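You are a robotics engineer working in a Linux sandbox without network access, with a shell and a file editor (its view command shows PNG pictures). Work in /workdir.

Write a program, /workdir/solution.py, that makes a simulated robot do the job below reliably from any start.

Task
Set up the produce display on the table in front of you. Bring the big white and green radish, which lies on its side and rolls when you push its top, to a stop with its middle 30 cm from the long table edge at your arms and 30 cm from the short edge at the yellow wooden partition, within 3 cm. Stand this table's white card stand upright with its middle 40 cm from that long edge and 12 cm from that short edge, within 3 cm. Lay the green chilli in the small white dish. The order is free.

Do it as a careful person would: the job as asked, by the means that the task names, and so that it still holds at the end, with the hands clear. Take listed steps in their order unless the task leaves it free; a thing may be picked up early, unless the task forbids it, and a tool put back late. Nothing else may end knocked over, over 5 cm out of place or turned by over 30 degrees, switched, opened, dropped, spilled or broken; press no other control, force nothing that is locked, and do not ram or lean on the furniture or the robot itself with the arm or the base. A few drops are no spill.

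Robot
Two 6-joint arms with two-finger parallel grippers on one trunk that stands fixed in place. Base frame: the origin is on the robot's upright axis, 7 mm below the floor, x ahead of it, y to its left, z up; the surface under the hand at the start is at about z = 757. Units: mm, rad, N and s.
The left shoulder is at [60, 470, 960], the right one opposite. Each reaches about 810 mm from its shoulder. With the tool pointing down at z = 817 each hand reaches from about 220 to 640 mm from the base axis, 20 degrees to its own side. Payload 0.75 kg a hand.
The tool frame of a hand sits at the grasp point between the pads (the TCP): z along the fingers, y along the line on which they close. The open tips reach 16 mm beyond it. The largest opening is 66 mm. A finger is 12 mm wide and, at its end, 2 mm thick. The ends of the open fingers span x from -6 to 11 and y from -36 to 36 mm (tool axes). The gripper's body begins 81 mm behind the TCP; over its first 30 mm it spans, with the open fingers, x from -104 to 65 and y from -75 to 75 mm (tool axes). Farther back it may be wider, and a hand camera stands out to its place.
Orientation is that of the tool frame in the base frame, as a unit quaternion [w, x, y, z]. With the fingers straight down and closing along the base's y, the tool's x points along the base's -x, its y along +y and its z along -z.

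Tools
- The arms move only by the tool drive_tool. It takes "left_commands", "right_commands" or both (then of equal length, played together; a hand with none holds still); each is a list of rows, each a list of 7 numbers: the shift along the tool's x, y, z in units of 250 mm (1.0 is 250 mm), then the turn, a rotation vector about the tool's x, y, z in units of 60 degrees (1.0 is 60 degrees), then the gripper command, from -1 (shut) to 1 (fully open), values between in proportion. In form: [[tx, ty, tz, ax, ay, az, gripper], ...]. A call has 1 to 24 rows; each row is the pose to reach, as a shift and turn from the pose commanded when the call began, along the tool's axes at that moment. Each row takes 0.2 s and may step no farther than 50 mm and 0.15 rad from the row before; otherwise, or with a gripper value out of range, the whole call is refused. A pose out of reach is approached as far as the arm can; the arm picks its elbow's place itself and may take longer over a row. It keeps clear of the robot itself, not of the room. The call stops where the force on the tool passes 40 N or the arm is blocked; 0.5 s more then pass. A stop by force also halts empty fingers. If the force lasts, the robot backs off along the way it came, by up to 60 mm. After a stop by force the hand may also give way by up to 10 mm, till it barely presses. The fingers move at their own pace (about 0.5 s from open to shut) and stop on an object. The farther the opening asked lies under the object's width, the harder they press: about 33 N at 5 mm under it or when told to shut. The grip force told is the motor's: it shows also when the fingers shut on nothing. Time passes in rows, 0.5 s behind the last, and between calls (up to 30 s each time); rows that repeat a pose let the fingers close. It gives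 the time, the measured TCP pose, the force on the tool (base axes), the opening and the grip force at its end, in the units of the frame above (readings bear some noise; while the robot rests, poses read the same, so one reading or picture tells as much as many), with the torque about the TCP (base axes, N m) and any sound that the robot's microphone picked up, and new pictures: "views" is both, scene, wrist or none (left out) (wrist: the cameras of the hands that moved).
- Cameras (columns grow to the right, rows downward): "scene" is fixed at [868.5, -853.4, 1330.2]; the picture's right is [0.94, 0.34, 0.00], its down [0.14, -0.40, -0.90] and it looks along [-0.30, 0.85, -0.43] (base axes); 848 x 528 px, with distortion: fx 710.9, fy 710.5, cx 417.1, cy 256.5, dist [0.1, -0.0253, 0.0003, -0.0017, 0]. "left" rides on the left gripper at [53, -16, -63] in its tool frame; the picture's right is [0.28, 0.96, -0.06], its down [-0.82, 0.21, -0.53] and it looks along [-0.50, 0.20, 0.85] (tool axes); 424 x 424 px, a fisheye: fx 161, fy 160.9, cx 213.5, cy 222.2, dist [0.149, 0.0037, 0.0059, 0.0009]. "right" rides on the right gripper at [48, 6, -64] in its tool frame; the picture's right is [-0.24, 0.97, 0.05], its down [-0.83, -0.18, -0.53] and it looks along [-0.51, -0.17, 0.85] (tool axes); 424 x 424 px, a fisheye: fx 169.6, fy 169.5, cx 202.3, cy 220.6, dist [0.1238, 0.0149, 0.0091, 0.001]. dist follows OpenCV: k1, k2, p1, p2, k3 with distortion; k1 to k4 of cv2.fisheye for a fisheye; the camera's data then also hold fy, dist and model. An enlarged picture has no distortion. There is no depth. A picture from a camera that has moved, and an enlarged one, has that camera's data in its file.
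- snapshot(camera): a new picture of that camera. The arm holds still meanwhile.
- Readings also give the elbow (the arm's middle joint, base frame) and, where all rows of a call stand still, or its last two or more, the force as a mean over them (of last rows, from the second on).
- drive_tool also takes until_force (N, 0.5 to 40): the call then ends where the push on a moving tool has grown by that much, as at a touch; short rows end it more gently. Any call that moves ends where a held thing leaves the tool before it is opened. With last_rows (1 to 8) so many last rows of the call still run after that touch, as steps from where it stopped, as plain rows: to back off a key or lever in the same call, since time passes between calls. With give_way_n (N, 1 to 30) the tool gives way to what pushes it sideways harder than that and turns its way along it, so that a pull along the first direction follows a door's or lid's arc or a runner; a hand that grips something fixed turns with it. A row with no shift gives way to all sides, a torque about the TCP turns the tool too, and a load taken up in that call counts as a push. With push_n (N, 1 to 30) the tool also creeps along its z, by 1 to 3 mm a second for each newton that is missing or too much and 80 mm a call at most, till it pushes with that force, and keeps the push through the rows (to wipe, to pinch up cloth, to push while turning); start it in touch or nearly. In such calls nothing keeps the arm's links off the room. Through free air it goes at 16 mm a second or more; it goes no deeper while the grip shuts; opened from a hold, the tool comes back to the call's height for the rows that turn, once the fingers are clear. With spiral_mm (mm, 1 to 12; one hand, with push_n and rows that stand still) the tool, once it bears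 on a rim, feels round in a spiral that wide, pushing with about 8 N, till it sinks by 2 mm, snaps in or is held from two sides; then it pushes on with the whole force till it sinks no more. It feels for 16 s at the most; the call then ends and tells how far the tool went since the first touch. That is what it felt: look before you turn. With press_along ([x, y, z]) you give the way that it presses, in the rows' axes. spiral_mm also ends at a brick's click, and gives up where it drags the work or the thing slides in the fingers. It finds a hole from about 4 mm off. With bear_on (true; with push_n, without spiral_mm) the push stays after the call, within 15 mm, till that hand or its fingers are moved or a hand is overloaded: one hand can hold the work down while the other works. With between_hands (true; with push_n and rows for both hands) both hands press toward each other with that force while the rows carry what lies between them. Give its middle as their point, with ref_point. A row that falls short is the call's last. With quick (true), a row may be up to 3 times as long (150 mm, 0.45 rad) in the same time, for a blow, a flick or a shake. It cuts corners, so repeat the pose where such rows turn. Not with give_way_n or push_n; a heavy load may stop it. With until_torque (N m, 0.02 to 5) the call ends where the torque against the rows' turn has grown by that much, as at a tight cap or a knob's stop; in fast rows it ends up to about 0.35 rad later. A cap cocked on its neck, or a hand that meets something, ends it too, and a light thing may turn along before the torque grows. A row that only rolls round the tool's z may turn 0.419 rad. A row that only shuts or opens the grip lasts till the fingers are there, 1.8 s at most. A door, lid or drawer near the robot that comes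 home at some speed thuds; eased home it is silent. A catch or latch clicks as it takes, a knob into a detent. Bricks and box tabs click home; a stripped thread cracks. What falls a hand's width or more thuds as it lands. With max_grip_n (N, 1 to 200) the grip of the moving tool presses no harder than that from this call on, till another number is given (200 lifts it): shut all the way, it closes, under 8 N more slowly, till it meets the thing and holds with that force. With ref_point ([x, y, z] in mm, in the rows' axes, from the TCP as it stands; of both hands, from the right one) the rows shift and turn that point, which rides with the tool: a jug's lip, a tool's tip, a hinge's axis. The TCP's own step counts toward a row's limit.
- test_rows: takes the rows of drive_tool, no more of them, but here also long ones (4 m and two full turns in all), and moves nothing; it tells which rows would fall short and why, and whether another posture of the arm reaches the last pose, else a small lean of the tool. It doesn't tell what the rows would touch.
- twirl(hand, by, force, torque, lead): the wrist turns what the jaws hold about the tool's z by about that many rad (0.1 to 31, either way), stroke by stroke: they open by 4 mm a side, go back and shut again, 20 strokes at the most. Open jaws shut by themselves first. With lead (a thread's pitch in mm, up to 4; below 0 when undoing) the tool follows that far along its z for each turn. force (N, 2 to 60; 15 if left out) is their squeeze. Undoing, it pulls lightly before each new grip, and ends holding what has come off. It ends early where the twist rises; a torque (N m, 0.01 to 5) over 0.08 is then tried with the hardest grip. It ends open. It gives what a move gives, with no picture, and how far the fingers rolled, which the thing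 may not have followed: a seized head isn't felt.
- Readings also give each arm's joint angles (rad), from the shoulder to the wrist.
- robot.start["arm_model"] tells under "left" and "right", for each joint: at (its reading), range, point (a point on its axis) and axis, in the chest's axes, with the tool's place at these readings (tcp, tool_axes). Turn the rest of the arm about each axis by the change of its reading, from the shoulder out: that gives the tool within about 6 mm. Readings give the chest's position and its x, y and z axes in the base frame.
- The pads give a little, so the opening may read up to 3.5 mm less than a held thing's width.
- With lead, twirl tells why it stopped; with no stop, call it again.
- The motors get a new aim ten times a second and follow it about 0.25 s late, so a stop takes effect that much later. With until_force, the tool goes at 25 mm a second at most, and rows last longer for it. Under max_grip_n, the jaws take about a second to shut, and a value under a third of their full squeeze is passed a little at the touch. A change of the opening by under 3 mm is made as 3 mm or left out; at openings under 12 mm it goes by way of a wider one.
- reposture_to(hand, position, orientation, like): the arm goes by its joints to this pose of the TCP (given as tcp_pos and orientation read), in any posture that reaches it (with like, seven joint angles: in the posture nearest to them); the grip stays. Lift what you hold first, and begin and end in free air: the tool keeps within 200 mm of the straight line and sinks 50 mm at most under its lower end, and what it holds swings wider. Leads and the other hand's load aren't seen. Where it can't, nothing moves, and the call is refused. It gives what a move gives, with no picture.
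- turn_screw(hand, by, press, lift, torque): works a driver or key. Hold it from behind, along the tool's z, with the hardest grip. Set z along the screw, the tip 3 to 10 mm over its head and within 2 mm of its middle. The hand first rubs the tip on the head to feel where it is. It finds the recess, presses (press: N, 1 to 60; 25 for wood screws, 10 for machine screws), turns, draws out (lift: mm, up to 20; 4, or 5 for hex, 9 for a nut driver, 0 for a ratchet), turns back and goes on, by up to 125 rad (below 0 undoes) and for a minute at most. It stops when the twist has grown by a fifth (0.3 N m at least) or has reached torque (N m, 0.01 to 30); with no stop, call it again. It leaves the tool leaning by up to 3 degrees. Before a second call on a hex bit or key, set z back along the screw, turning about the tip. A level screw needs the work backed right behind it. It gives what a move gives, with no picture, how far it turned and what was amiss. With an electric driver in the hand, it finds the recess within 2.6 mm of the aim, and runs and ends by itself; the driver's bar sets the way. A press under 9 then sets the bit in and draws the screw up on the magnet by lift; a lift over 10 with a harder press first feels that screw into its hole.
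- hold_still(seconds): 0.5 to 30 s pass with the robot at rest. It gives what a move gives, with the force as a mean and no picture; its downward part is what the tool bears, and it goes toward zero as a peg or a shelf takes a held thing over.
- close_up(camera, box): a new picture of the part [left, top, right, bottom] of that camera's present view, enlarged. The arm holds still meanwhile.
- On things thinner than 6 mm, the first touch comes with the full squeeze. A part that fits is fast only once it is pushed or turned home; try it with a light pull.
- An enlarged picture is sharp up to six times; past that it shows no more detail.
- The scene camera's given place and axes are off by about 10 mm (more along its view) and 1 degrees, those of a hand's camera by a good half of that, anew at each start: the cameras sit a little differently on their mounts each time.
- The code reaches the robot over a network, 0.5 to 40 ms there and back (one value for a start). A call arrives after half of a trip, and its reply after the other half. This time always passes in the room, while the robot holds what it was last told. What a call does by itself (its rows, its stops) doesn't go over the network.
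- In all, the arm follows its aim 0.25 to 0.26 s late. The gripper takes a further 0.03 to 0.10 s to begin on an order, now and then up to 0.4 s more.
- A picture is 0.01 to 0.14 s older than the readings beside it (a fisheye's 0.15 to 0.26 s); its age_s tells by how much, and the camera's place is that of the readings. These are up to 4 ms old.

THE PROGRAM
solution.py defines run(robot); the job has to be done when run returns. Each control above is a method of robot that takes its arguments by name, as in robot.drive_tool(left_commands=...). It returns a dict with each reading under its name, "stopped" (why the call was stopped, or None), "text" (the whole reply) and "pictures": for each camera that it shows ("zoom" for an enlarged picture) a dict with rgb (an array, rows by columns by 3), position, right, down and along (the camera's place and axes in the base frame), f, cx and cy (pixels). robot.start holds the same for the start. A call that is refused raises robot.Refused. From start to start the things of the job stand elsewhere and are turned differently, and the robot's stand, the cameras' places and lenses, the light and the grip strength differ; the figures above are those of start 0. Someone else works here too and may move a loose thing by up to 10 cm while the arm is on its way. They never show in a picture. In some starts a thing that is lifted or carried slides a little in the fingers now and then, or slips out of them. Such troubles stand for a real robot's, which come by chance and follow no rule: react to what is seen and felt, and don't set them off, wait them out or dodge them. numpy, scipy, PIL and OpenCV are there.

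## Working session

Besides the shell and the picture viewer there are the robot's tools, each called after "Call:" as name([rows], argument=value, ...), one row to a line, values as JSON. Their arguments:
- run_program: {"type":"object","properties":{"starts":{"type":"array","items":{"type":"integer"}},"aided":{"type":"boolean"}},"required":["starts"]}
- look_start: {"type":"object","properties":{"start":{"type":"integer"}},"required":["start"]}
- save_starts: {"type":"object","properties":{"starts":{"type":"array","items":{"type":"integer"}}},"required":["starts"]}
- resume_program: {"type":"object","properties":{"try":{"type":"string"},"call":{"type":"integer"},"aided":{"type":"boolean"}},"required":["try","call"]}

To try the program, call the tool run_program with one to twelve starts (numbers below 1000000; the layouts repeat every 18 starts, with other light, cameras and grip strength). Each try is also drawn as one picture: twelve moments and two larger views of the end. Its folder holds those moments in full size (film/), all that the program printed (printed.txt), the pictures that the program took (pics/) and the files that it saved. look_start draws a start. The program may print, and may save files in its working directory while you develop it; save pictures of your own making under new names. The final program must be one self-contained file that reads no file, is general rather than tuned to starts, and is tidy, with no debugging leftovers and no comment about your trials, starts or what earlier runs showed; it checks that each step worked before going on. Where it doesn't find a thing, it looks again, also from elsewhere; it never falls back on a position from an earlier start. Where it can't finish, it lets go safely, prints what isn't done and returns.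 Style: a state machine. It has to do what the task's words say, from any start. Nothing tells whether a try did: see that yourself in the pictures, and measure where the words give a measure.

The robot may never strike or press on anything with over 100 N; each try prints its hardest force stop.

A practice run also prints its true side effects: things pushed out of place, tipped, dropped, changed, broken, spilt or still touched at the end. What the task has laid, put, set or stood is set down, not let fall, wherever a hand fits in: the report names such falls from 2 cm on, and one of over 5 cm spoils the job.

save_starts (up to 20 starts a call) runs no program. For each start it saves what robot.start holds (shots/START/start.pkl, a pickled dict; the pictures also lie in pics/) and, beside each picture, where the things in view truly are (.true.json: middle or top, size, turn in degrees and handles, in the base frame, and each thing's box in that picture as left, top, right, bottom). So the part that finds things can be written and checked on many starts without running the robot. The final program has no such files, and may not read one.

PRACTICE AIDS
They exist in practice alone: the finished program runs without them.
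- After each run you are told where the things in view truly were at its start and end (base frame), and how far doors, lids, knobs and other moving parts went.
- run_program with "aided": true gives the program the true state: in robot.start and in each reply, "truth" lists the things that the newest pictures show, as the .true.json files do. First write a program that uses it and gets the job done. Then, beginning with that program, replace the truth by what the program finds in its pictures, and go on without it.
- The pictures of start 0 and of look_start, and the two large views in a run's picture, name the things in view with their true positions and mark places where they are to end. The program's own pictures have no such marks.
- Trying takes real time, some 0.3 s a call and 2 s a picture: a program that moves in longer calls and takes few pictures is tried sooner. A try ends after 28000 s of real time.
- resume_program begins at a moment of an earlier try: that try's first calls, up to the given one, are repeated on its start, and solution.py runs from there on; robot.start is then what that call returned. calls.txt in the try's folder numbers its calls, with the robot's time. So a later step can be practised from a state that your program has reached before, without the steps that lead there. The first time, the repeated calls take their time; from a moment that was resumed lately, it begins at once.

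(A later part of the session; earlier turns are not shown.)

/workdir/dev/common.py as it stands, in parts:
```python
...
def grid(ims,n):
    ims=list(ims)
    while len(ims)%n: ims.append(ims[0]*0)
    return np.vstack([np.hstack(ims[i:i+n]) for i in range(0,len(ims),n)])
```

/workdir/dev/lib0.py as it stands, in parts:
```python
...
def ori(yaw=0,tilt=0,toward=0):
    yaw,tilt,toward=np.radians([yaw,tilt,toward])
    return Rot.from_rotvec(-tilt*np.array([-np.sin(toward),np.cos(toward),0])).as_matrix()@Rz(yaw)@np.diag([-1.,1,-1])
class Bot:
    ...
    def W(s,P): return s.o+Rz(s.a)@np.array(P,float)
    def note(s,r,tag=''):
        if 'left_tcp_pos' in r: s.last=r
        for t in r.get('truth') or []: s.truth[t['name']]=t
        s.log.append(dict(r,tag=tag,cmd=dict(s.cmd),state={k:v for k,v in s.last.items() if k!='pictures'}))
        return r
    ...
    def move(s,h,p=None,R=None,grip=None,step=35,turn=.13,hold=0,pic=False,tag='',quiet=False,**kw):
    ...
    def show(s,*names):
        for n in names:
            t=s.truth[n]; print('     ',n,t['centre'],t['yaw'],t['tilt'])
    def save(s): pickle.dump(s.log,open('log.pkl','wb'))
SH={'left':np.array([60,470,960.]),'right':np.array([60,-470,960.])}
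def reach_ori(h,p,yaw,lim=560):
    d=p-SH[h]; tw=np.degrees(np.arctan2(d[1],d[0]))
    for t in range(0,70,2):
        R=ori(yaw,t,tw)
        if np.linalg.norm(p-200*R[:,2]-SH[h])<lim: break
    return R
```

View /workdir/out/a.png

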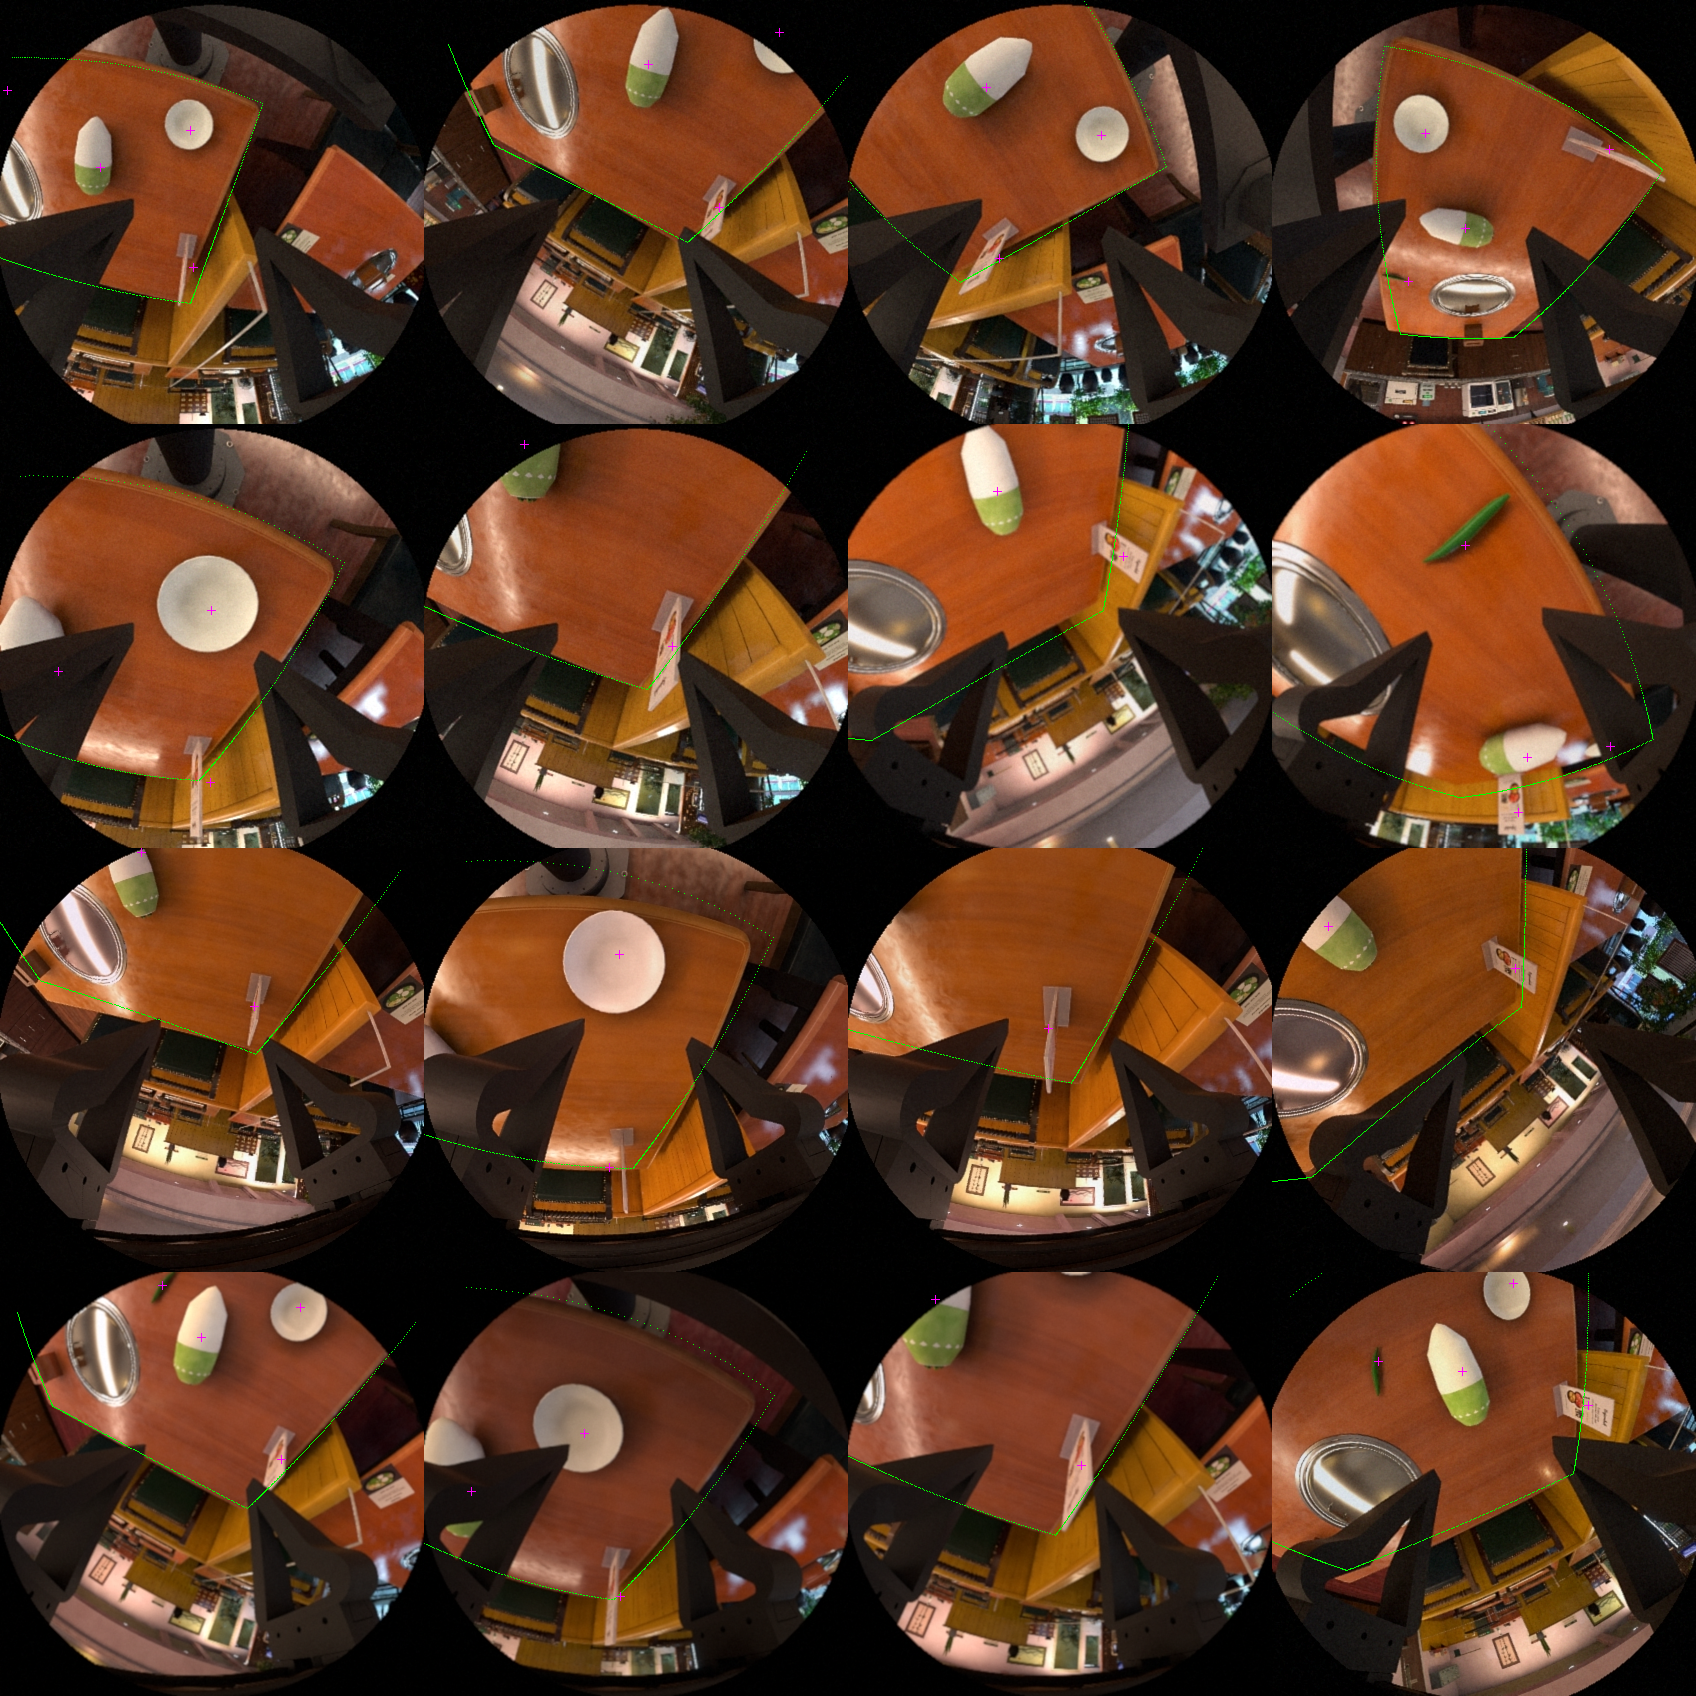

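```bash
cd /workdir; cat >> dev/lib0.py <<'E'
_f=open('notes.txt','w'); _p=print
def print(*a): _p(*a,file=_f,flush=True)
E
cat > dev/e2.py <<'E'
def run(robot):
    b=Bot(robot); A=np.degrees(b.a); h='left'
    b.move('right',[280,-480,1100],ori())
    def rad():
        t=b.truth['radish']; a=np.radians(t['yaw']); return np.array(t['centre']),np.array([np.cos(a),np.sin(a),0]),np.array([-np.sin(a),np.cos(a),0]),t['yaw'],t['size']
    Z=np.array([0,0,1.])
    def mv(*a,**k):
        r=b.move(h,*a,**k); b.show('radish'); return r
    c,u,v,yaw,sz=rad(); r=sz[2]/2
    # side push
    R=ori(yaw-90,20,yaw-90)
    mv(c+v*(r+30)+Z*150,R,grip=0,tag='above')
    mv(c+v*(r+30)+Z*10,R,tag='beside',step=20,pic='both')
    mv(c+v*(r-10)+Z*10,R,tag='push',step=4)
    for i in range(4): b.note(robot.hold_still(seconds=.5)); b.show('radish')
    mv(tag='look',pic='both')
    mv(c+v*(r+10)+Z*150,R,tag='up',step=20,pic=True)
    # straddle and drag
    c,u,v,yaw,sz=rad()
    R=ori(yaw,30,yaw); tip=16*R[:,2]
    mv(c+Z*150,R,grip=66,tag='above')
    mv(c-tip+Z*60,R,tag='over',step=15,pic=True)
    for z in (40,30,20,10,0): mv(c-tip+Z*z,R,tag='down',step=5)
    mv(tag='look',pic='both')
    for k in range(1,6): mv(c-tip+u*20*k,R,tag='drag',step=6)
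    mv(tag='look',pic='both')
    for k in range(1,4): mv(c-tip+u*100+v*20*k,R,tag='side',step=6)
    mv(tag='look',pic='both')
    mv(c-tip+u*100+v*60+Z*80,R,tag='up',step=6,pic='both')
    for i in range(4): b.note(robot.hold_still(seconds=1)); b.show('radish')
    b.save()
E
cat dev/lib0.py dev/e2.py > solution.py
```

```text
(no output)
```

Call:
run_program(starts=[14,6], aided=true)

```text
start 14: the program ran to its end; ended at 49 s after 33 calls; force stops 0; side effects: the hand isn't clear of mooli; picture: runs/006_start14/film.png
truly, at the start (base frame, mm): radish middle [375.0, 42.0, 782.0], turned 4.0 degrees; table two inner end top [567.0, 82.0, 741.0], turned -176.0 degrees; card stand middle [568.0, 198.0, 828.0], turned 10.0 degrees; green chilli middle [433.0, -149.0, 748.0], turned 118.0 degrees; side dish middle [311.0, 224.0, 755.0], turned 159.0 degrees; laminated card middle [456.0, 647.0, 741.0], turned -1.0 degrees
truly, at the end (base frame, mm): radish middle [464.0, 92.0, 782.0], turned 2.0 degrees; table two inner end top [567.0, 82.0, 741.0], turned -176.0 degrees; card stand middle [568.0, 198.0, 828.0], turned 10.0 degrees; green chilli middle [433.0, -149.0, 748.0], turned 118.0 degrees; side dish middle [311.0, 224.0, 755.0], turned 159.0 degrees

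start 6: the program ran to its end; ended at 50 s after 33 calls; force stops 0; side effects: the hand isn't clear of mooli; picture: runs/006_start6/film.png
truly, at the start (base frame, mm): radish middle [425.0, -3.0, 794.0], turned 2.0 degrees; table two inner end top [653.0, 121.0, 748.0], turned -178.0 degrees; card stand middle [701.0, 298.0, 839.0], turned 8.0 degrees; green chilli middle [327.0, -220.0, 754.0], turned -148.0 degrees; side dish middle [321.0, 226.0, 762.0], turned 73.0 degrees
truly, at the end (base frame, mm): radish middle [520.0, 40.0, 794.0], turned -3.0 degrees; table two inner end top [653.0, 121.0, 748.0], turned -178.0 degrees; card stand middle [701.0, 298.0, 839.0], turned 8.0 degrees; green chilli middle [327.0, -220.0, 754.0], turned -148.0 degrees; side dish middle [321.0, 226.0, 762.0], turned 73.0 degrees; grill cover middle [666.0, -344.0, 757.0], turned -178.0 degrees
```

```bash
cd /workdir; for d in runs/006*; do echo $d; cat $d/notes.txt | sed -e ':a;N;$!ba;s/\n      radish/ |/g'; done
```

```text
runs/006_start14
 right t 3.2 aim [ 280. -480. 1100.] err [-0.4  3.2 -7.8] [1. 1. 0.] F [1.2, 0.4, -7.1] w 66.0 0.1
above left t 6.1 aim [370.  112.8 932. ] err [-0.6  5.2  1.1] [ 0.6 -0.2  0.6] F [-10.8, 10.0, -0.5] w 0.0 15.5 | [375.0, 42.0, 782.0] 4.0 0
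beside left t 8.0 aim [370.  112.8 792. ] err [ 3.7 -1.4  6.6] [-0.3 -0.7 -0.2] F [3.5, -1.9, 5.1] w 0.0 15.0 | [375.0, 42.0, 782.0] 4.0 0
push left t 10.6 aim [372.8  72.9 792. ] err [1.7 4.5 1.7] [ 0.3 -0.4  0.3] F [-10.8, 13.9, 2.7] w 0.0 15.0 | [376.0, 29.0, 782.0] 5.0 0 | [376.0, 29.0, 782.0] 5.0 0 | [376.0, 29.0, 782.0] 5.0 0 | [376.0, 29.0, 782.0] 5.0 0 | [376.0, 29.0, 782.0] 5.0 0
look left t 15.3 aim [372.8  72.9 792. ] err [1.7 4.2 1.7] [ 0.3 -0.4  0.3] F [-11.8, 14.5, 3.7] w 0.0 15.0 | [376.0, 29.0, 782.0] 5.0 0
up left t 17.4 aim [371.4  92.9 932. ] err [ -3.5   3.3 -19.9] [ 1.6  1.1 -0.2] F [-0.6, -0.2, -9.3] w 0.0 15.0 | [376.0, 29.0, 782.0] 5.0 0
above left t 20.5 aim [376.  29. 932.] err [0.2 2.5 0.6] [ 0.2  0.1 -0.2] F [-7.9, 19.2, -3.0] w 65.8 0.0 | [376.0, 29.0, 782.0] 5.0 0
over left t 22.2 aim [368.   28.3 855.9] err [3.  1.4 5. ] [-0.1 -0.4  0.2] F [1.6, -3.0, 5.7] w 65.8 0.0 | [376.0, 29.0, 782.0] 5.0 0
down left t 23.6 aim [368.   28.3 835.9] err [2.8 0.6 4.8] [ 0.1 -0.5  0.1] F [2.5, -2.0, 5.4] w 65.8 0.0 | [376.0, 29.0, 782.0] 5.0 0
down left t 24.5 aim [368.   28.3 825.9] err [ 2.7 -0.5  5. ] [-0.2 -0.5  0.5] F [2.1, -3.4, 6.7] w 65.8 0.0 | [376.0, 29.0, 782.0] 5.0 0
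down left t 25.4 aim [368.   28.3 815.9] err [ 3.4 -1.2  8.3] [-0.1 -0.7  0.3] F [0.9, -1.5, 8.9] w 66.0 0.7 | [376.0, 29.0, 782.0] 5.0 0
down left t 26.3 aim [368.   28.3 805.9] err [ 4.5 -1.5 10.6] [ 0.2 -1.1 -0.1] F [-1.4, 3.4, 9.4] w 66.0 1.0 | [377.0, 25.0, 782.0] 5.0 0
down left t 27.2 aim [368.   28.3 795.9] err [ 5.6 -2.9 17.5] [-0.1 -1.4 -0.3] F [-4.4, 5.5, 17.4] w 66.0 0.5 | [378.0, 22.0, 782.0] 5.0 0
look left t 28.0 aim [368.   28.3 795.9] err [ 5.6 -2.9 17.5] [-0.1 -1.4 -0.3] F [-4.5, 5.3, 17.7] w 66.0 0.6 | [378.0, 22.0, 782.0] 5.0 0
drag left t 29.3 aim [388.   30.  795.9] err [-3.7 -7.9 17.1] [-0.8 -1.5 -1.1] F [-13.1, 12.9, 16.8] w 66.1 0.8 | [389.0, 18.0, 782.0] 5.0 0
drag left t 30.6 aim [407.9  31.8 795.9] err [-4.2 -7.8 17.1] [-1.  -1.4 -1.1] F [-12.2, 10.5, 13.6] w 66.1 0.9 | [408.0, 19.0, 782.0] 5.0 0
drag left t 31.9 aim [427.8  33.5 795.9] err [-3.4 -8.3 17. ] [-1.  -1.4 -1.1] F [-14.7, 14.3, 13.3] w 66.1 0.9 | [429.0, 21.0, 782.0] 5.0 0
drag left t 33.3 aim [447.7  35.3 795.9] err [ -3.9 -10.3  17.1] [-1.1 -1.3 -1. ] F [-15.6, 14.6, 13.2] w 66.1 1.1 | [448.0, 20.0, 782.0] 5.0 0
drag left t 34.6 aim [467.6  37.  795.9] err [ -4.1 -10.9  16.8] [-1.1 -1.4 -1. ] F [-15.5, 14.5, 13.6] w 66.1 0.7 | [468.0, 22.0, 782.0] 5.0 0
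look left t 35.3 aim [467.6  37.  795.9] err [ -4.1 -10.9  16.8] [-1.1 -1.4 -1. ] F [-16.0, 13.7, 12.0] w 66.1 0.5 | [468.0, 22.0, 782.0] 5.0 0
side left t 36.6 aim [465.9  56.9 795.9] err [  0.2 -14.6  17. ] [-1.4 -1.8 -1.2] F [9.3, -22.0, 9.5] w 66.1 1.0 | [471.0, 37.0, 782.0] 5.0 0
side left t 38.0 aim [464.2  76.9 795.9] err [  2.2 -16.   17.2] [-1.5 -1.9 -1.2] F [9.2, -20.9, 10.7] w 66.1 0.9 | [471.0, 56.0, 782.0] 5.0 0
side left t 39.3 aim [462.4  96.8 795.9] err [  2.4 -15.5  17.2] [-1.5 -1.9 -1.2] F [9.8, -20.1, 10.4] w 66.1 0.7 | [469.0, 76.0, 782.0] 5.0 0
look left t 40.0 aim [462.4  96.8 795.9] err [  2.4 -15.4  17.2] [-1.5 -1.9 -1.2] F [10.3, -19.0, 10.1] w 66.1 0.7 | [469.0, 76.0, 782.0] 5.0 0
up left t 43.4 aim [462.4  96.8 875.9] err [ -2.5   2.8 -22.4] [2.  1.2 0.1] F [-1.6, 0.7, -9.2] w 65.8 0.1 | [464.0, 92.0, 782.0] 2.0 0 | [464.0, 92.0, 782.0] 2.0 0 | [464.0, 92.0, 782.0] 2.0 0 | [464.0, 92.0, 782.0] 2.0 0 | [464.0, 92.0, 782.0] 2.0 0
runs/006_start6
 right t 3.4 aim [ 280. -480. 1100.] err [ 2.8 -2.  -7.1] [1.  0.7 0.1] F [5.2, -0.5, -4.8] w 66.0 0.0
above left t 6.5 aim [422.3  73.5 944. ] err [-3.2  2.3  1. ] [0.3 0.  0.1] F [-14.6, 11.6, -2.8] w 0.0 23.3 | [425.0, -3.0, 794.0] 2.0 0
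beside left t 8.4 aim [422.3  73.5 804. ] err [ 2.2 -2.9  7.6] [-0.3 -0.6 -0.2] F [2.6, -4.1, 5.3] w 0.0 23.4 | [425.0, -3.0, 794.0] 2.0 0
push left t 11.2 aim [423.7  33.5 804. ] err [4.8 3.9 6. ] [-0.2 -0.4  0.2] F [-14.5, 18.5, 5.7] w 0.0 24.1 | [427.0, -14.0, 794.0] -1.0 0 | [427.0, -14.0, 794.0] -1.0 0 | [427.0, -14.0, 794.0] -1.0 0 | [427.0, -14.0, 794.0] -1.0 0 | [427.0, -14.0, 794.0] -1.0 0
look left t 16.0 aim [423.7  33.5 804. ] err [4.8 3.8 5.9] [-0.2 -0.4  0.2] F [-14.2, 18.4, 5.9] w 0.0 22.8 | [427.0, -14.0, 794.0] -1.0 0
up left t 18.2 aim [423.   53.5 944. ] err [ -2.5   1.  -23.1] [ 1.5  1.4 -0.3] F [-1.6, -0.4, -8.3] w 0.0 23.4 | [427.0, -14.0, 794.0] -1.0 0
above left t 21.1 aim [427. -14. 944.] err [-0.5  1.5  1. ] [ 0.2 -0.  -0.2] F [-13.4, 24.0, -3.6] w 66.0 0.2 | [427.0, -14.0, 794.0] -1.0 0
over left t 22.8 aim [419.  -13.9 867.9] err [ 3.4 -0.6  6.6] [-0.2 -0.4  0.2] F [3.4, -4.6, 6.1] w 66.0 0.0 | [427.0, -14.0, 794.0] -1.0 0
down left t 24.2 aim [419.  -13.9 847.9] err [2.3 0.1 6.1] [-0.2 -0.4  0.1] F [2.4, -4.6, 5.4] w 66.0 0.0 | [427.0, -14.0, 794.0] -1.0 0
down left t 25.1 aim [419.  -13.9 837.9] err [ 2.8 -0.2  6.5] [-0.1 -0.4  0.1] F [2.2, -4.5, 5.4] w 66.0 0.1 | [427.0, -14.0, 794.0] -1.0 0
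down left t 26.0 aim [419.  -13.9 827.9] err [ 3.3  0.8 10.6] [ 0.  -0.9  0.1] F [0.2, -0.9, 9.1] w 66.0 0.1 | [427.0, -14.0, 794.0] -1.0 0
down left t 26.9 aim [419.  -13.9 817.9] err [ 4.7 -1.5 20.5] [-0.5 -1.4 -0.3] F [-2.8, 2.5, 16.3] w 66.0 0.3 | [429.0, -17.0, 794.0] -1.0 0
down left t 27.9 aim [419.  -13.9 807.9] err [ 6.2 -3.4 30.3] [-0.7 -2.  -0.4] F [-9.1, 12.6, 21.4] w 66.0 0.3 | [430.0, -18.0, 794.0] -1.0 0
look left t 28.6 aim [419.  -13.9 807.9] err [ 6.2 -3.4 30.3] [-0.7 -2.  -0.4] F [-9.0, 12.8, 21.4] w 66.0 0.0 | [430.0, -18.0, 794.0] -1.0 0
drag left t 30.0 aim [439.  -14.2 807.9] err [ -2.4 -10.7  30.1] [-1.3 -2.  -1.4] F [-17.0, 21.2, 19.2] w 66.0 0.2 | [441.0, -27.0, 794.0] -2.0 0
drag left t 31.3 aim [459.  -14.6 807.9] err [ -7.4 -14.1  29.6] [-1.7 -1.9 -1.7] F [-18.2, 17.8, 16.7] w 66.0 0.5 | [456.0, -31.0, 795.0] -2.0 0
drag left t 32.6 aim [479.  -14.9 807.9] err [ -7.3 -15.2  29.5] [-1.8 -1.9 -1.7] F [-18.8, 18.8, 16.1] w 66.0 0.3 | [477.0, -32.0, 794.0] -2.0 0
drag left t 34.0 aim [499.  -15.3 807.9] err [ -6.8 -15.9  29.6] [-1.8 -1.9 -1.6] F [-20.5, 18.8, 14.9] w 66.0 0.5 | [497.0, -34.0, 794.0] -2.0 0
drag left t 35.3 aim [519.  -15.6 807.9] err [ -8.8 -16.6  29.3] [-1.8 -1.9 -1.6] F [-1.8, -11.8, 17.9] w 66.0 0.1 | [515.0, -35.0, 795.0] -2.0 0
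look left t 36.0 aim [519.  -15.6 807.9] err [ -8.8 -16.6  29.3] [-1.8 -1.9 -1.6] F [-1.1, -11.3, 18.2] w 66.0 0.9 | [515.0, -35.0, 795.0] -2.0 0
side left t 37.4 aim [519.3   4.4 807.9] err [ -5.2 -21.   29.4] [-3.  -2.3 -1.7] F [14.4, -28.1, 14.7] w 66.0 0.2 | [519.0, -20.0, 795.0] -1.0 1
side left t 38.7 aim [519.7  24.4 807.9] err [ -2.9 -20.4  29.6] [-2.9 -2.4 -1.7] F [14.0, -26.0, 13.9] w 66.0 0.2 | [522.0, 1.0, 795.0] -1.0 1
side left t 40.0 aim [520.   44.4 807.9] err [ -2.3 -22.7  29.7] [-3.  -2.5 -1.8] F [10.3, -23.4, 14.4] w 66.0 0.5 | [523.0, 19.0, 795.0] -1.0 1
look left t 40.8 aim [520.   44.4 807.9] err [ -2.3 -22.7  29.7] [-3.  -2.5 -1.8] F [10.7, -23.3, 14.6] w 66.0 0.5 | [523.0, 19.0, 795.0] -1.0 1
up left t 44.1 aim [520.   44.4 887.9] err [ -4.3   1.6 -25.9] [ 2.1  1.6 -0.1] F [-1.7, 1.0, -8.7] w 66.0 0.1 | [520.0, 40.0, 794.0] -3.0 0 | [520.0, 40.0, 794.0] -3.0 0 | [520.0, 40.0, 794.0] -3.0 0 | [520.0, 40.0, 794.0] -3.0 0 | [520.0, 40.0, 794.0] -3.0 0
```

```bash
cd /workdir; cat > dev/sheet.py <<'E'
import sys; sys.path.insert(0,'/workdir/dev')
from common import *
# sheet.py run cam(s) cols [indices]
d=glob.glob(f'/workdir/runs/{sys.argv[1]}')[0]; cams=sys.argv[2].split(','); n=int(sys.argv[3])
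fs=[f for f in sorted(glob.glob(d+'/pics/*.png')) if f[:-4].split('_')[-1] in cams]
if len(sys.argv)>4: fs=eval(f'list(np.array(fs)[{sys.argv[4]}])')
sc=float(sys.argv[5]) if len(sys.argv)>5 else 1
ims=[]
for f in fs:
    im=cv2.imread(f)
    if im.shape[1]>424 and len(cams)>1: im=im[0:424,212:636].copy()
    im=cv2.resize(im,None,fx=sc,fy=sc,interpolation=cv2.INTER_AREA)
    cv2.putText(im,os.path.basename(f)[:-4],(2,12),0,.4,(0,255,255));ims.append(im)
cv2.imwrite('/workdir/out/a.png',grid(ims,n))
E
python3 dev/sheet.py 006_start6 left,scene 4 '7:15' 0.8
```

```text
(no output)
```

View /workdir/out/a.png

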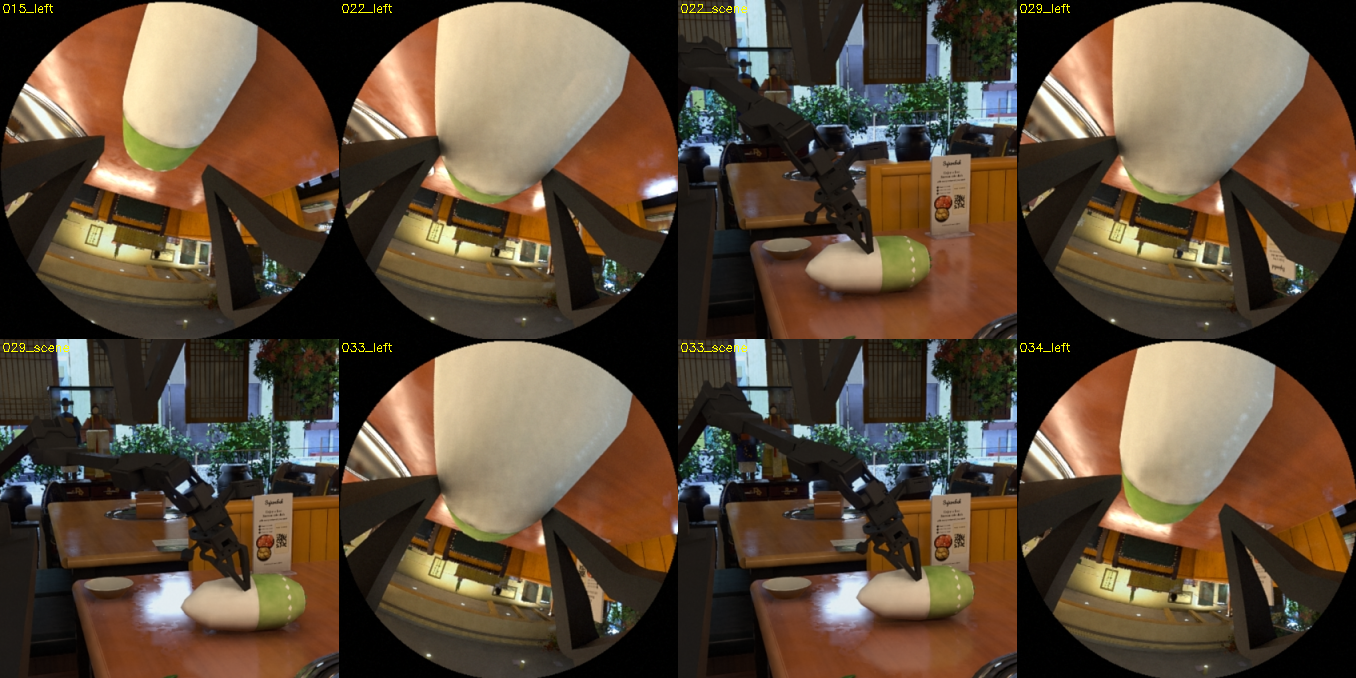

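```bash
cd /workdir; cat > dev/e3.py <<'E'
def run(robot):
    b=Bot(robot); A=np.degrees(b.a); h='left'
    b.move('right',[280,-480,1100],ori())
    def get(n):
        t=b.truth[n]; a=np.radians(t['yaw']); return np.array(t['centre']),np.array([np.cos(a),np.sin(a),0]),np.array([-np.sin(a),np.cos(a),0]),t['yaw'],t['size']
    Z=np.array([0,0,1.]); n='card stand'
    def mv(*a,**k):
        r=b.move(h,*a,**k); b.show(n); return r
    c,u,v,yaw,sz=get(n)
    g=c+Z*(sz[2]/2-20)-u*8
    for t in range(10,70,2):
        R=ori(yaw,t,yaw)
        if np.linalg.norm(g+Z*15-200*R[:,2]-SH[h])<580: break
    print('tilt',t)
    mv(g-R[:,2]*110,R,tag='pre',pic=True)
    c,u,v,yaw,sz=get(n); g=c+Z*(sz[2]/2-20)-u*8
    mv(g-R[:,2]*70,R,tag='pre',pic=True,step=15)
    mv(g,R,tag='at',pic='both',step=12)
    mv(grip=20,hold=1,tag='close');mv(grip=0,hold=2,tag='close',max_grip_n=15,pic=True)
    for z in (10,20,30,40): mv(g+Z*z,tag='lift',step=5)
    d=b.W([400,-120,0])-c; d[2]=0
    mv(g+Z*40+d,tag='carry',step=10,pic='both')
    for z in (20,10,0,-10,-20): mv(g+d+Z*z,tag='lower',step=5)
    mv(g+d-Z*5,tag='ease',step=5)
    mv(grip=20,hold=1,tag='open');mv(grip=60,hold=1,tag='open',pic=True)
    mv(g+d-R[:,2]*110+Z*20,tag='back',step=15,pic=True)
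    mv([280,450,1120],ori())
    h='right';n='green chilli'
    c,u,v,yaw,sz=get(n); yaw=(yaw-45+90)%180-90+45
    R=reach_ori(h,c,yaw); tip=R[:,2]*16
    mv(c+Z*120,R,tag='above',pic=True,grip=45)
    c,u,v,yaw,sz=get(n)
    mv(c-tip+Z*50,R,tag='over',pic=True,step=15)
    for z in (15,5,0,-5,-10,-15,-20,-25): mv(c-tip+Z*z,tag='down',step=5)
    mv(c-tip-Z*10,tag='ease',step=5,pic=True)
    mv(grip=0,hold=2,tag='close',max_grip_n=6,pic=True)
    mv(c-tip+Z*70,tag='lift',step=10,pic=True)
    d=get('side dish')[0]; R=reach_ori(h,d,yaw,585); tip=R[:,2]*16
    mv(c-tip+Z*140,tag='lift')
    mv(d-tip+Z*130,R,tag='carry',pic=True)
    for z in (40,20,10,0,-10,-20): mv(d-tip+Z*z,tag='down',step=8)
    mv(grip=30,hold=1,tag='open',pic='both')
    mv(d-tip+Z*100,tag='up',step=10,pic='both')
    b.save()
E
cat dev/lib0.py dev/e3.py > solution.py
```

```text
(no output)
```

Call:
run_program(starts=[16,5], aided=true)

```text
start 16: the program ran to its end; ended at 72 s after 45 calls; force stops 1, the hardest at 47 N; side effects: none; picture: runs/007_start16/film.png
truly, at the start (base frame, mm): radish middle [383.0, -11.0, 789.0], turned 2.0 degrees; table two inner end top [640.0, 94.0, 746.0], turned 178.0 degrees; card stand middle [759.0, 297.0, 836.0], turned 17.0 degrees; green chilli middle [325.0, -255.0, 753.0], turned -87.0 degrees; side dish middle [346.0, 137.0, 760.0], turned -36.0 degrees
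truly, at the end (base frame, mm): radish middle [383.0, -11.0, 789.0], turned 2.0 degrees; table two inner end top [640.0, 94.0, 746.0], turned 178.0 degrees; card stand middle [649.0, 238.0, 836.0], turned 17.0 degrees; green chilli middle [325.0, -255.0, 753.0], turned -87.0 degrees; side dish middle [336.0, 149.0, 760.0], turned -19.0 degrees

start 5: the program ran to its end; ended at 63 s after 44 calls; force stops 1, the hardest at 53 N; side effects: none; picture: runs/007_start5/film.png
truly, at the start (base frame, mm): radish middle [492.0, -41.0, 799.0], turned -5.0 degrees; table two inner end top [641.0, 32.0, 754.0], turned 175.0 degrees; card stand middle [689.0, 251.0, 847.0], turned 1.0 degrees; green chilli middle [332.0, -141.0, 761.0], turned 54.0 degrees; side dish middle [332.0, 82.0, 769.0], turned 106.0 degrees; tissue box middle [672.0, -764.0, 803.0], turned 11.0 degrees; grill cover middle [600.0, -431.0, 764.0], turned 175.0 degrees
truly, at the end (base frame, mm): radish middle [492.0, -41.0, 799.0], turned -5.0 degrees; table two inner end top [641.0, 32.0, 754.0], turned 175.0 degrees; card stand middle [655.0, 177.0, 847.0], turned -1.0 degrees; green chilli middle [334.0, 74.0, 781.0], turned 51.0 degrees; side dish middle [328.0, 65.0, 769.0], turned 103.0 degrees
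```

```bash
cd /workdir; for d in runs/007*; do echo $d; cat $d/notes.txt | sed -e ':a;N;$!ba;s/\n      \(card stand\|green chilli\)/ |/g' | sed -e 's/ \(left\|right\) t [0-9.]*//; s/\.0\b//g; s/  */ /g; s/,//g'; done;  python3 dev/sheet.py 007_start16 left,right,scene 5 '3:' 0.75
```

```text
runs/007_start16
 aim [ 280. -480. 1100.] err [ 0.4 -2.2 -5. ] [1.1 1. 0. ] F [2.3 0.5 -9.1] w 65.9 0
tilt 58
pre aim [662.1 267.4 964.3] err [-6.6 -3.5 -3.1] [-0.5 0.8 -0.1] F [-16.1 7.9 0.6] w 65.9 0 | [759 297 836] 17 0
pre aim [694.6 277.3 943.1] err [-4. -3.4 -1.7] [-0.3 0.4 -0.3] F [-18.8 8.2 1.3] w 65.9 0 | [759 297 836] 17 0
at aim [751.3 294.7 906. ] err [-1.4 -4.5 -1.3] [-0.6 0.4 -0.5] F [-25.2 10.2 1.4] w 65.9 0 | [759 297 836] 17 0
close aim [751.3 294.7 906. ] err [-0.9 -4.5 -1.8] [-0.5 0.5 -0.3] F [-26.5 11.1 2.1] w 19.5 0.1 | [759 297 836] 17 0
close aim [751.3 294.7 906. ] err [-0.3 -4.2 -1.4] [-0.6 0.3 -0.3] F [-5.4 2 1.7] w 5.5 16 | [760 293 837] 16 0
lift aim [751.3 294.7 916. ] err [-0.2 -3.7 -5.7] [-0.4 0.8 -0.1] F [-25 11.2 1.1] w 5.5 15.6 | [760 294 842] 17 1
lift aim [751.3 294.7 926. ] err [ -0.9 -3.6 -14.7] [-0.1 1.4 -0.1] F [-18.5 8.1 -2.4] w 5.5 15.6 | [759 295 843] 17 1
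lift aim [751.3 294.7 936. ] err [ -1.5 -3.3 -21.9] [ 0.1 2. -0.1] F [-12.9 5.1 -5] w 5.5 15.4 | [758 295 846] 17 2
lift aim [751.3 294.7 946. ] err [ -1.7 -3.1 -29.6] [ 0.3 2.5 -0.2] F [-6.9 2.5 -6.8] w 5.5 15.9 | [757 295 849] 17 3
carry aim [637.4 236.6 946. ] err [ -0.5 -0.6 -22.8] [0.4 2. 0.2] F [19.1 -11.6 -6.2] w 5.5 14.9 | [644 240 855] 17 2
lower aim [637.4 236.6 926. ] err [-0.6 0.1 -6. ] [-0.2 0.6 0.5] F [7.9 -6.5 0.3] w 5.5 15.5 | [645 240 852] 17 1
lower aim [637.4 236.6 916. ] err [-0.1 -0.2 4.1] [-0.8 0. 0.3] F [3.6 -3 4.4] w 5.5 15.6 | [647 239 852] 17 0
lower aim [637.4 236.6 906. ] err [ 0.7 -0.9 3.7] [-0.7 0. 0.4] F [-1.8 1.1 3.7] w 5.5 15.2 | [648 239 842] 17 0
lower aim [637.4 236.6 896. ] err [ 0.8 -0.6 8.6] [-0.8 -0.5 0.4] F [3 -1.9 6.7] w 5.5 15.7 | [648 238 837] 17 0
lower aim [637.4 236.6 886. ] err [ 2.8 -1. 18. ] [-0.6 -1.5 0.2] F [-8.2 5.7 12.3] w 5.5 15.7 | [649 238 836] 17 0
ease aim [637.4 236.6 901. ] err [ 1.9 -1.3 3. ] [ 0.1 -0.5 -0.3] F [-0.5 1.6 2.6] w 5.5 15.6 | [649 238 836] 17 0
open aim [637.4 236.6 901. ] err [ 0.3 -1.6 0.1] [-0.5 0.1 -0. ] F [4.8 -2.6 2.5] w 20.4 0.1 | [649 238 836] 17 0
open aim [637.4 236.6 901. ] err [ 0.3 -1.6 0.1] [-0.5 0.1 -0. ] F [-2.6 2.3 0] w 60.5 0 | [649 238 836] 17 0
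back aim [548.2 209.3 984.3] err [ 3.5 -1.9 -14.2] [0.5 1.1 0.2] F [15 -10.9 -4.1] w 60.5 0 | [649 238 836] 17 0
 aim [ 280. 450. 1120.] err [ 3. -3.7 -7. ] [-0.3 0.6 -0.1] F [0.4 -1.7 -7.3] w 60.5 0 | [649 238 836] 17 0
above aim [ 325. -255. 873.] err [-2.4 -3.5 3. ] [ 0.7 -0.1 -0.6] F [-9.4 -8 1.5] w 44.9 0.1 | [325 -255 753] -87 0
over aim [ 325. -255. 819.] err [3.5 3. 7.9] [ 0.9 -0.7 -0.1] F [2 1.6 6.1] w 44.9 0.1 | [325 -255 753] -87 0
down aim [ 325. -255. 784.] err [3.6 3.9 7.9] [ 0.9 -0.7 -0. ] F [2.7 2.4 5.6] w 44.9 0.1 | [325 -255 753] -87 0
down aim [ 325. -255. 774.] err [3.5 3.9 7.3] [ 0.9 -0.5 -0. ] F [1.9 1.9 4.2] w 44.9 0 | [325 -255 753] -87 0
down aim [ 325. -255. 769.] err [3.6 4.1 7.6] [ 1.1 -0.7 -0. ] F [2.2 2.3 6.3] w 44.9 0.1 | [325 -255 753] -87 0
down aim [ 325. -255. 764.] err [2.8 3.4 6.8] [ 0.8 -0.3 -0. ] F [-2.5 -0.6 4.8] w 44.9 0.1 | [325 -255 753] -87 0
down aim [ 325. -255. 759.] err [3.1 3.6 7.1] [ 0.8 -0.3 -0. ] F [-0.8 -1.4 5.9] w 44.9 0.1 | [325 -255 753] -87 0
down aim [ 325. -255. 754.] err [ 3.6 3.9 10.2] [ 0.9 -0.5 0.1] F [0.1 -1 16] w 45.4 0.8 | [325 -255 753] -87 0
down aim [ 325. -255. 749.] err [ 4.1 3.8 15.1] [ 1. -0.6 0.2] F [-0.8 -2.8 33.6] w 46.1 2.9 | [325 -255 753] -87 0
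STOP stopped in row 1 (right hand): the force on the tool passed its limit at 47 N (the readings are from after the stop); the commanded pose is now the measured one
down aim [ 325. -255. 744.] err [ 3.5 4. 20. ] [ 1.1 -0.5 0.2] F [-4.4 -1.8 4] w 45.2 0.7 stops so far: 1 the hardest at 47 N stopped in row 1 (right hand): the force on the tool passed its limit at 47 N (the readings are from after the stop); the commanded pose is now the measured one | [325 -255 753] -87 0
ease aim [ 325. -255. 759.] err [3.5 3.7 5.3] [ 0.4 -0.6 -0.1] F [6.2 5.5 12.8] w 45.2 0.7 stops so far: 1 the hardest at 47 N | [325 -255 753] -87 0
close aim [ 325. -255. 759.] err [-2. 3.8 4.6] [ 0.2 -0.2 -0.2] F [-3 1.6 12.5] w 33.5 5 stops so far: 1 the hardest at 47 N | [325 -255 753] -87 0
lift aim [ 325. -255. 839.] err [-3.2 -4. -8.5] [-1. 0.8 0.2] F [-0.9 -1.8 -10.9] w 6.2 0 stops so far: 1 the hardest at 47 N | [325 -255 753] -87 0
lift aim [ 322. -261.3 907.4] err [-2.2 -3.5 -9. ] [-0.8 0.6 0.1] F [-1.3 -0.3 -8.7] w 0 4.4 stops so far: 1 the hardest at 47 N | [325 -255 753] -87 0
carry aim [343. 130.7 904.4] err [ -3.1 -62.1 -1.4] [ 2.6 5.3 -27.8] F [-7.8 -15.7 0.3] w 0 5.2 right hand out of reach approached as far as the arm can: row 2 (row 2: joint 6 at its end (1 is at the shoulder); short by 13 mm and 0.122 rad) stops so far: 1 the hardest at 47 N | [325 -255 753] -87 0
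down aim [343. 130.7 814.4] err [ -7.8 -54.8 4.6] [ 3.3 5. -27.5] F [2.2 4.1 4.9] w 0 4.7 stops so far: 1 the hardest at 47 N | [325 -255 753] -87 0
down aim [343. 130.7 794.4] err [ -9.7 -55.4 2.2] [ 2.6 5.2 -27.6] F [-6 -15 4.4] w 0 4.7 stops so far: 1 the hardest at 47 N | [325 -255 753] -87 0
down aim [343. 130.7 784.4] err [ -9.6 -55.1 2.6] [ 2.6 5.2 -27.6] F [-6.1 -13.7 4.7] w 0 4.5 stops so far: 1 the hardest at 47 N | [325 -255 753] -87 0
down aim [343. 130.7 774.4] err [-10.8 -54.4 2.7] [ 2.7 5.2 -27.6] F [-5.2 -15.8 5.8] w 0 4.5 stops so far: 1 the hardest at 47 N | [325 -255 753] -87 0
down aim [343. 130.7 764.4] err [-12.4 -53.9 0.8] [ 2.3 5.2 -27.6] F [-7.5 -18.3 5.8] w 0 4.3 stops so far: 1 the hardest at 47 N | [325 -255 753] -87 0
down aim [343. 130.7 754.4] err [-12.1 -51.8 4.9] [ 2.8 5.1 -27.5] F [-7.2 -17 8.5] w 0 4.5 stops so far: 1 the hardest at 47 N | [325 -255 753] -87 0
open aim [343. 130.7 754.4] err [-11.6 -49.7 6.5] [ 3.5 4.8 -27.6] F [-0.5 -4.8 6.2] w 29.8 0 stops so far: 1 the hardest at 47 N | [325 -255 753] -87 0
up aim [343. 130.7 874.4] err [ -8.3 -62.7 -27.5] [ 0.3 5.5 -27.6] F [-1.3 -1.6 -8.6] w 30 0 stops so far: 1 the hardest at 47 N | [325 -255 753] -87 0
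runs/007_start5
 aim [ 280. -480. 1100.] err [-0.4 -1.7 -5.3] [-0.5 1.3 -0.2] F [3.5 -0.3 -7.2] w 66.1 0.1
tilt 32
pre aim [ 622.7 249.8 1013.3] err [-4.7 0.6 -1. ] [-0.3 0.9 -0.1] F [-18.2 9 -3.6] w 66.1 0.1 | [689 251 847] 1 0
pre aim [643.9 250.2 979.4] err [-3.4 0.1 -0.4] [-0.1 0.6 -0.1] F [-20.5 8.2 -2.7] w 66.1 0.1 | [689 251 847] 1 0
at aim [681. 250.9 920. ] err [-2.5 -0.8 1.1] [-0. 0.7 -0.2] F [-23.8 10.1 -0.6] w 66.1 0 | [689 251 847] 1 0
close aim [681. 250.9 920. ] err [-1.1 -1.1 1.5] [-0.3 0.2 -0.1] F [-12.9 4.7 0.4] w 20.2 0 | [689 251 847] 1 0
close aim [681. 250.9 920. ] err [ 0.5 -0.7 3. ] [-0.1 -0. -0.2] F [-11.9 5.5 0] w 5.3 17 | [690 251 848] -1 1
lift aim [681. 250.9 930. ] err [-0.1 -1.1 -1.1] [-0.3 0.4 -0.1] F [-26.2 10.6 -4.6] w 5.3 17.5 | [689 251 854] -1 1
lift aim [681. 250.9 940. ] err [-1.4 -0.5 -7.4] [-0.1 0.9 -0.2] F [-21.1 8.8 -5.8] w 5.3 17.2 | [687 252 858] -1 1
lift aim [681. 250.9 950. ] err [ -1.7 -0.4 -10.9] [-0. 1.1 -0.2] F [-19.3 7.7 -5.8] w 5.3 17.6 | [687 252 864] -1 1
lift aim [681. 250.9 960. ] err [ -2.3 -0.2 -12.8] [-0. 1.1 -0.2] F [-17.1 6.3 -6.5] w 5.6 14 | [683 252 848] -2 1
carry aim [645.6 176.3 960. ] err [-0.6 1.4 1. ] [-0. 0.3 -0.1] F [-17.3 11.2 -2.9] w 5.6 13.6 | [652 179 862] -2 1
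lower aim [645.6 176.3 940. ] err [1.9 0.5 6.9] [-0.3 -0.3 -0. ] F [8.4 -5.3 8.8] w 5.6 13.5 | [654 178 849] -1 1
lower aim [645.6 176.3 930. ] err [ 4.5 2.2 15.5] [-0.4 -1.5 0.2] F [15.3 -6.8 13.7] w 5.6 13.7 | [655 179 848] -1 0
lower aim [645.6 176.3 920. ] err [ 6.1 0.5 24.7] [-0.7 -2.3 -0. ] F [16.3 -8.3 19.3] w 5.6 14.1 | [657 178 848] -1 1
lower aim [645.6 176.3 910. ] err [ 7. -0.1 30.3] [-0.8 -2.7 -0.1] F [12.8 -6.8 20.1] w 5.9 14.7 | [657 177 848] -1 1
lower aim [645.6 176.3 900. ] err [ 8.2 -0.2 34.5] [-1.1 -3.2 -0.1] F [10.1 -7.3 20.4] w 5.9 14.9 | [657 176 848] -1 0
ease aim [645.6 176.3 915. ] err [ 6.5 1.2 18.9] [-0.8 -2.6 0.2] F [-6.2 6.3 6] w 5.6 14.1 | [655 177 847] -1 0
open aim [645.6 176.3 915. ] err [-0.1 0.6 1.7] [-0.3 0.3 0.4] F [-18.9 11.7 -1.8] w 19.6 0.1 | [655 177 847] -1 0
open aim [645.6 176.3 915. ] err [0.2 0.3 0.7] [-0.2 0.1 0. ] F [9 -5.5 5] w 59.6 0.1 | [655 177 847] -1 0
back aim [ 587.4 175.3 1033.3] err [ 2.5 0. -21.7] [1.1 1.6 0.3] F [10.5 -6.6 -3.9] w 59.6 0.1 | [655 177 847] -1 0
 aim [ 280. 450. 1120.] err [ 3.7 -0.3 -2.8] [-0.3 -0.1 0.1] F [10.7 -0.1 6.3] w 59.6 0 | [655 177 847] -1 0
above aim [ 332. -141. 881.] err [-1.5 -8. -2.6] [-1.6 -0.2 -0.5] F [-7.9 -9.9 1.7] w 45.1 0.1 | [332 -141 761] 54 0
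over aim [ 332. -141. 827.] err [ 2. -2.3 0.1] [-1. -0.5 -0.1] F [1.5 2.4 5.5] w 45.1 0 | [332 -141 761] 54 0
down aim [ 332. -141. 792.] err [ 1.8 -2.6 0.7] [-1.1 -0.7 0.1] F [1.9 2.1 6.4] w 45.1 0 | [332 -141 761] 54 0
down aim [ 332. -141. 782.] err [ 2. -2.5 0.5] [-1.1 -0.7 0.1] F [1.6 2.8 4.9] w 45.1 0 | [332 -141 761] 54 0
down aim [ 332. -141. 777.] err [ 1.9 -2.4 0.4] [-1.1 -0.6 0.3] F [1.5 2.4 5.7] w 45.1 0 | [332 -141 761] 54 0
down aim [ 332. -141. 772.] err [ 1.3 -3.5 0.3] [-1.3 -0.4 0.2] F [-0.8 -0.4 6.4] w 45.1 0 | [332 -141 761] 54 0
down aim [ 332. -141. 767.] err [ 1.5 -2.7 4.2] [-1.1 -0.6 0.1] F [0.2 -0.7 13.3] w 44.8 0.1 | [332 -141 761] 54 0
down aim [ 332. -141. 762.] err [ 1.7 -2.6 9.1] [-1. -0.6 0.4] F [-1.4 -1 27] w 44.8 0 | [332 -141 761] 54 0
down aim [ 332. -141. 757.] err [ 1.8 -2.4 14.1] [-1. -0.6 0.7] F [-3 -5.2 35.4] w 44.8 0.1 | [332 -141 761] 54 0
STOP stopped in row 1 (right hand): the force on the tool passed its limit at 53 N (the readings are from after the stop); the commanded pose is now the measured one
down aim [ 332. -141. 752.] err [ 1.7 -2.4 19.1] [-0.9 -0.6 1.2] F [-2.4 -3.7 2.6] w 44.8 0 stops so far: 1 the hardest at 53 N stopped in row 1 (right hand): the force on the tool passed its limit at 53 N (the readings are from after the stop); the commanded pose is now the measured one | [332 -141 761] 54 0
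ease aim [ 332. -141. 767.] err [ 1.6 -2.4 4.2] [ 0. 0. -0.1] F [-3.3 -6.4 9.3] w 44.8 0 stops so far: 1 the hardest at 53 N | [332 -141 761] 54 0
close aim [ 332. -141. 767.] err [0.2 1.7 4.3] [ 0.4 -0.5 -0.3] F [1.9 2 4.8] w 14 5.3 stops so far: 1 the hardest at 53 N | [331 -139 761] 52 1
lift aim [ 332. -141. 847.] err [ -2.2 -3.4 -13.4] [-1.4 0.8 -0.4] F [0.3 -0.2 -9.1] w 14 5.5 stops so far: 1 the hardest at 53 N | [328 -144 823] 52 1
lift aim [ 330.8 -143.5 916.8] err [ -0.9 -1.5 -14.6] [-1.2 0.6 -0.4] F [0.6 0.2 -8.7] w 14 5.5 stops so far: 1 the hardest at 53 N | [328 -143 892] 52 1
carry aim [330.8 79.5 914.8] err [ 3.1 -3.7 3.7] [-0.2 -0.4 -0.1] F [-13.1 -25.7 -3.8] w 14 5.7 stops so far: 1 the hardest at 53 N | [332 79 908] 51 11
down aim [330.8 79.5 824.8] err [3.4 0.4 8. ] [ 0.2 -0.4 -0. ] F [1.5 3.1 5.5] w 14 5.1 stops so far: 1 the hardest at 53 N | [333 82 822] 51 11
down aim [330.8 79.5 804.8] err [3.3 0.8 8.5] [ 0.3 -0.5 -0.2] F [2.2 2.9 4.5] w 14 5.9 stops so far: 1 the hardest at 53 N | [334 83 803] 51 11
down aim [330.8 79.5 794.8] err [3. 0.2 7.7] [ 0. -0.4 -0.1] F [-2.2 -3.5 4.3] w 14 5.7 stops so far: 1 the hardest at 53 N | [333 82 792] 51 11
down aim [330.8 79.5 784.8] err [3.2 0.9 9.2] [ 0.2 -0.6 -0.2] F [-1.7 -4.7 5] w 14 5.8 stops so far: 1 the hardest at 53 N | [334 83 783] 51 10
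down aim [330.8 79.5 774.8] err [ 4.3 2.9 14.9] [ 0.8 -0.9 -0. ] F [-1 -1.3 9.1] w 14.3 5.5 stops so far: 1 the hardest at 53 N | [335 84 781] 51 14
down aim [330.8 79.5 764.8] err [ 4.8 4.3 18.3] [ 1.1 -1. -0.1] F [0.9 4.1 10.5] w 14.3 6.3 stops so far: 1 the hardest at 53 N | [335 85 781] 51 14
open aim [330.8 79.5 764.8] err [ 3.2 5.2 17.6] [ 1.3 -0.9 -0.1] F [-0.9 0.6 12] w 30.2 0 stops so far: 1 the hardest at 53 N | [338 83 781] 52 14
up aim [330.8 79.5 884.8] err [ 0.8 -4.8 -27. ] [-2.6 0.6 -0.5] F [1.2 1.6 -7.9] w 30.2 0 stops so far: 1 the hardest at 53 N | [334 74 781] 51 14
```

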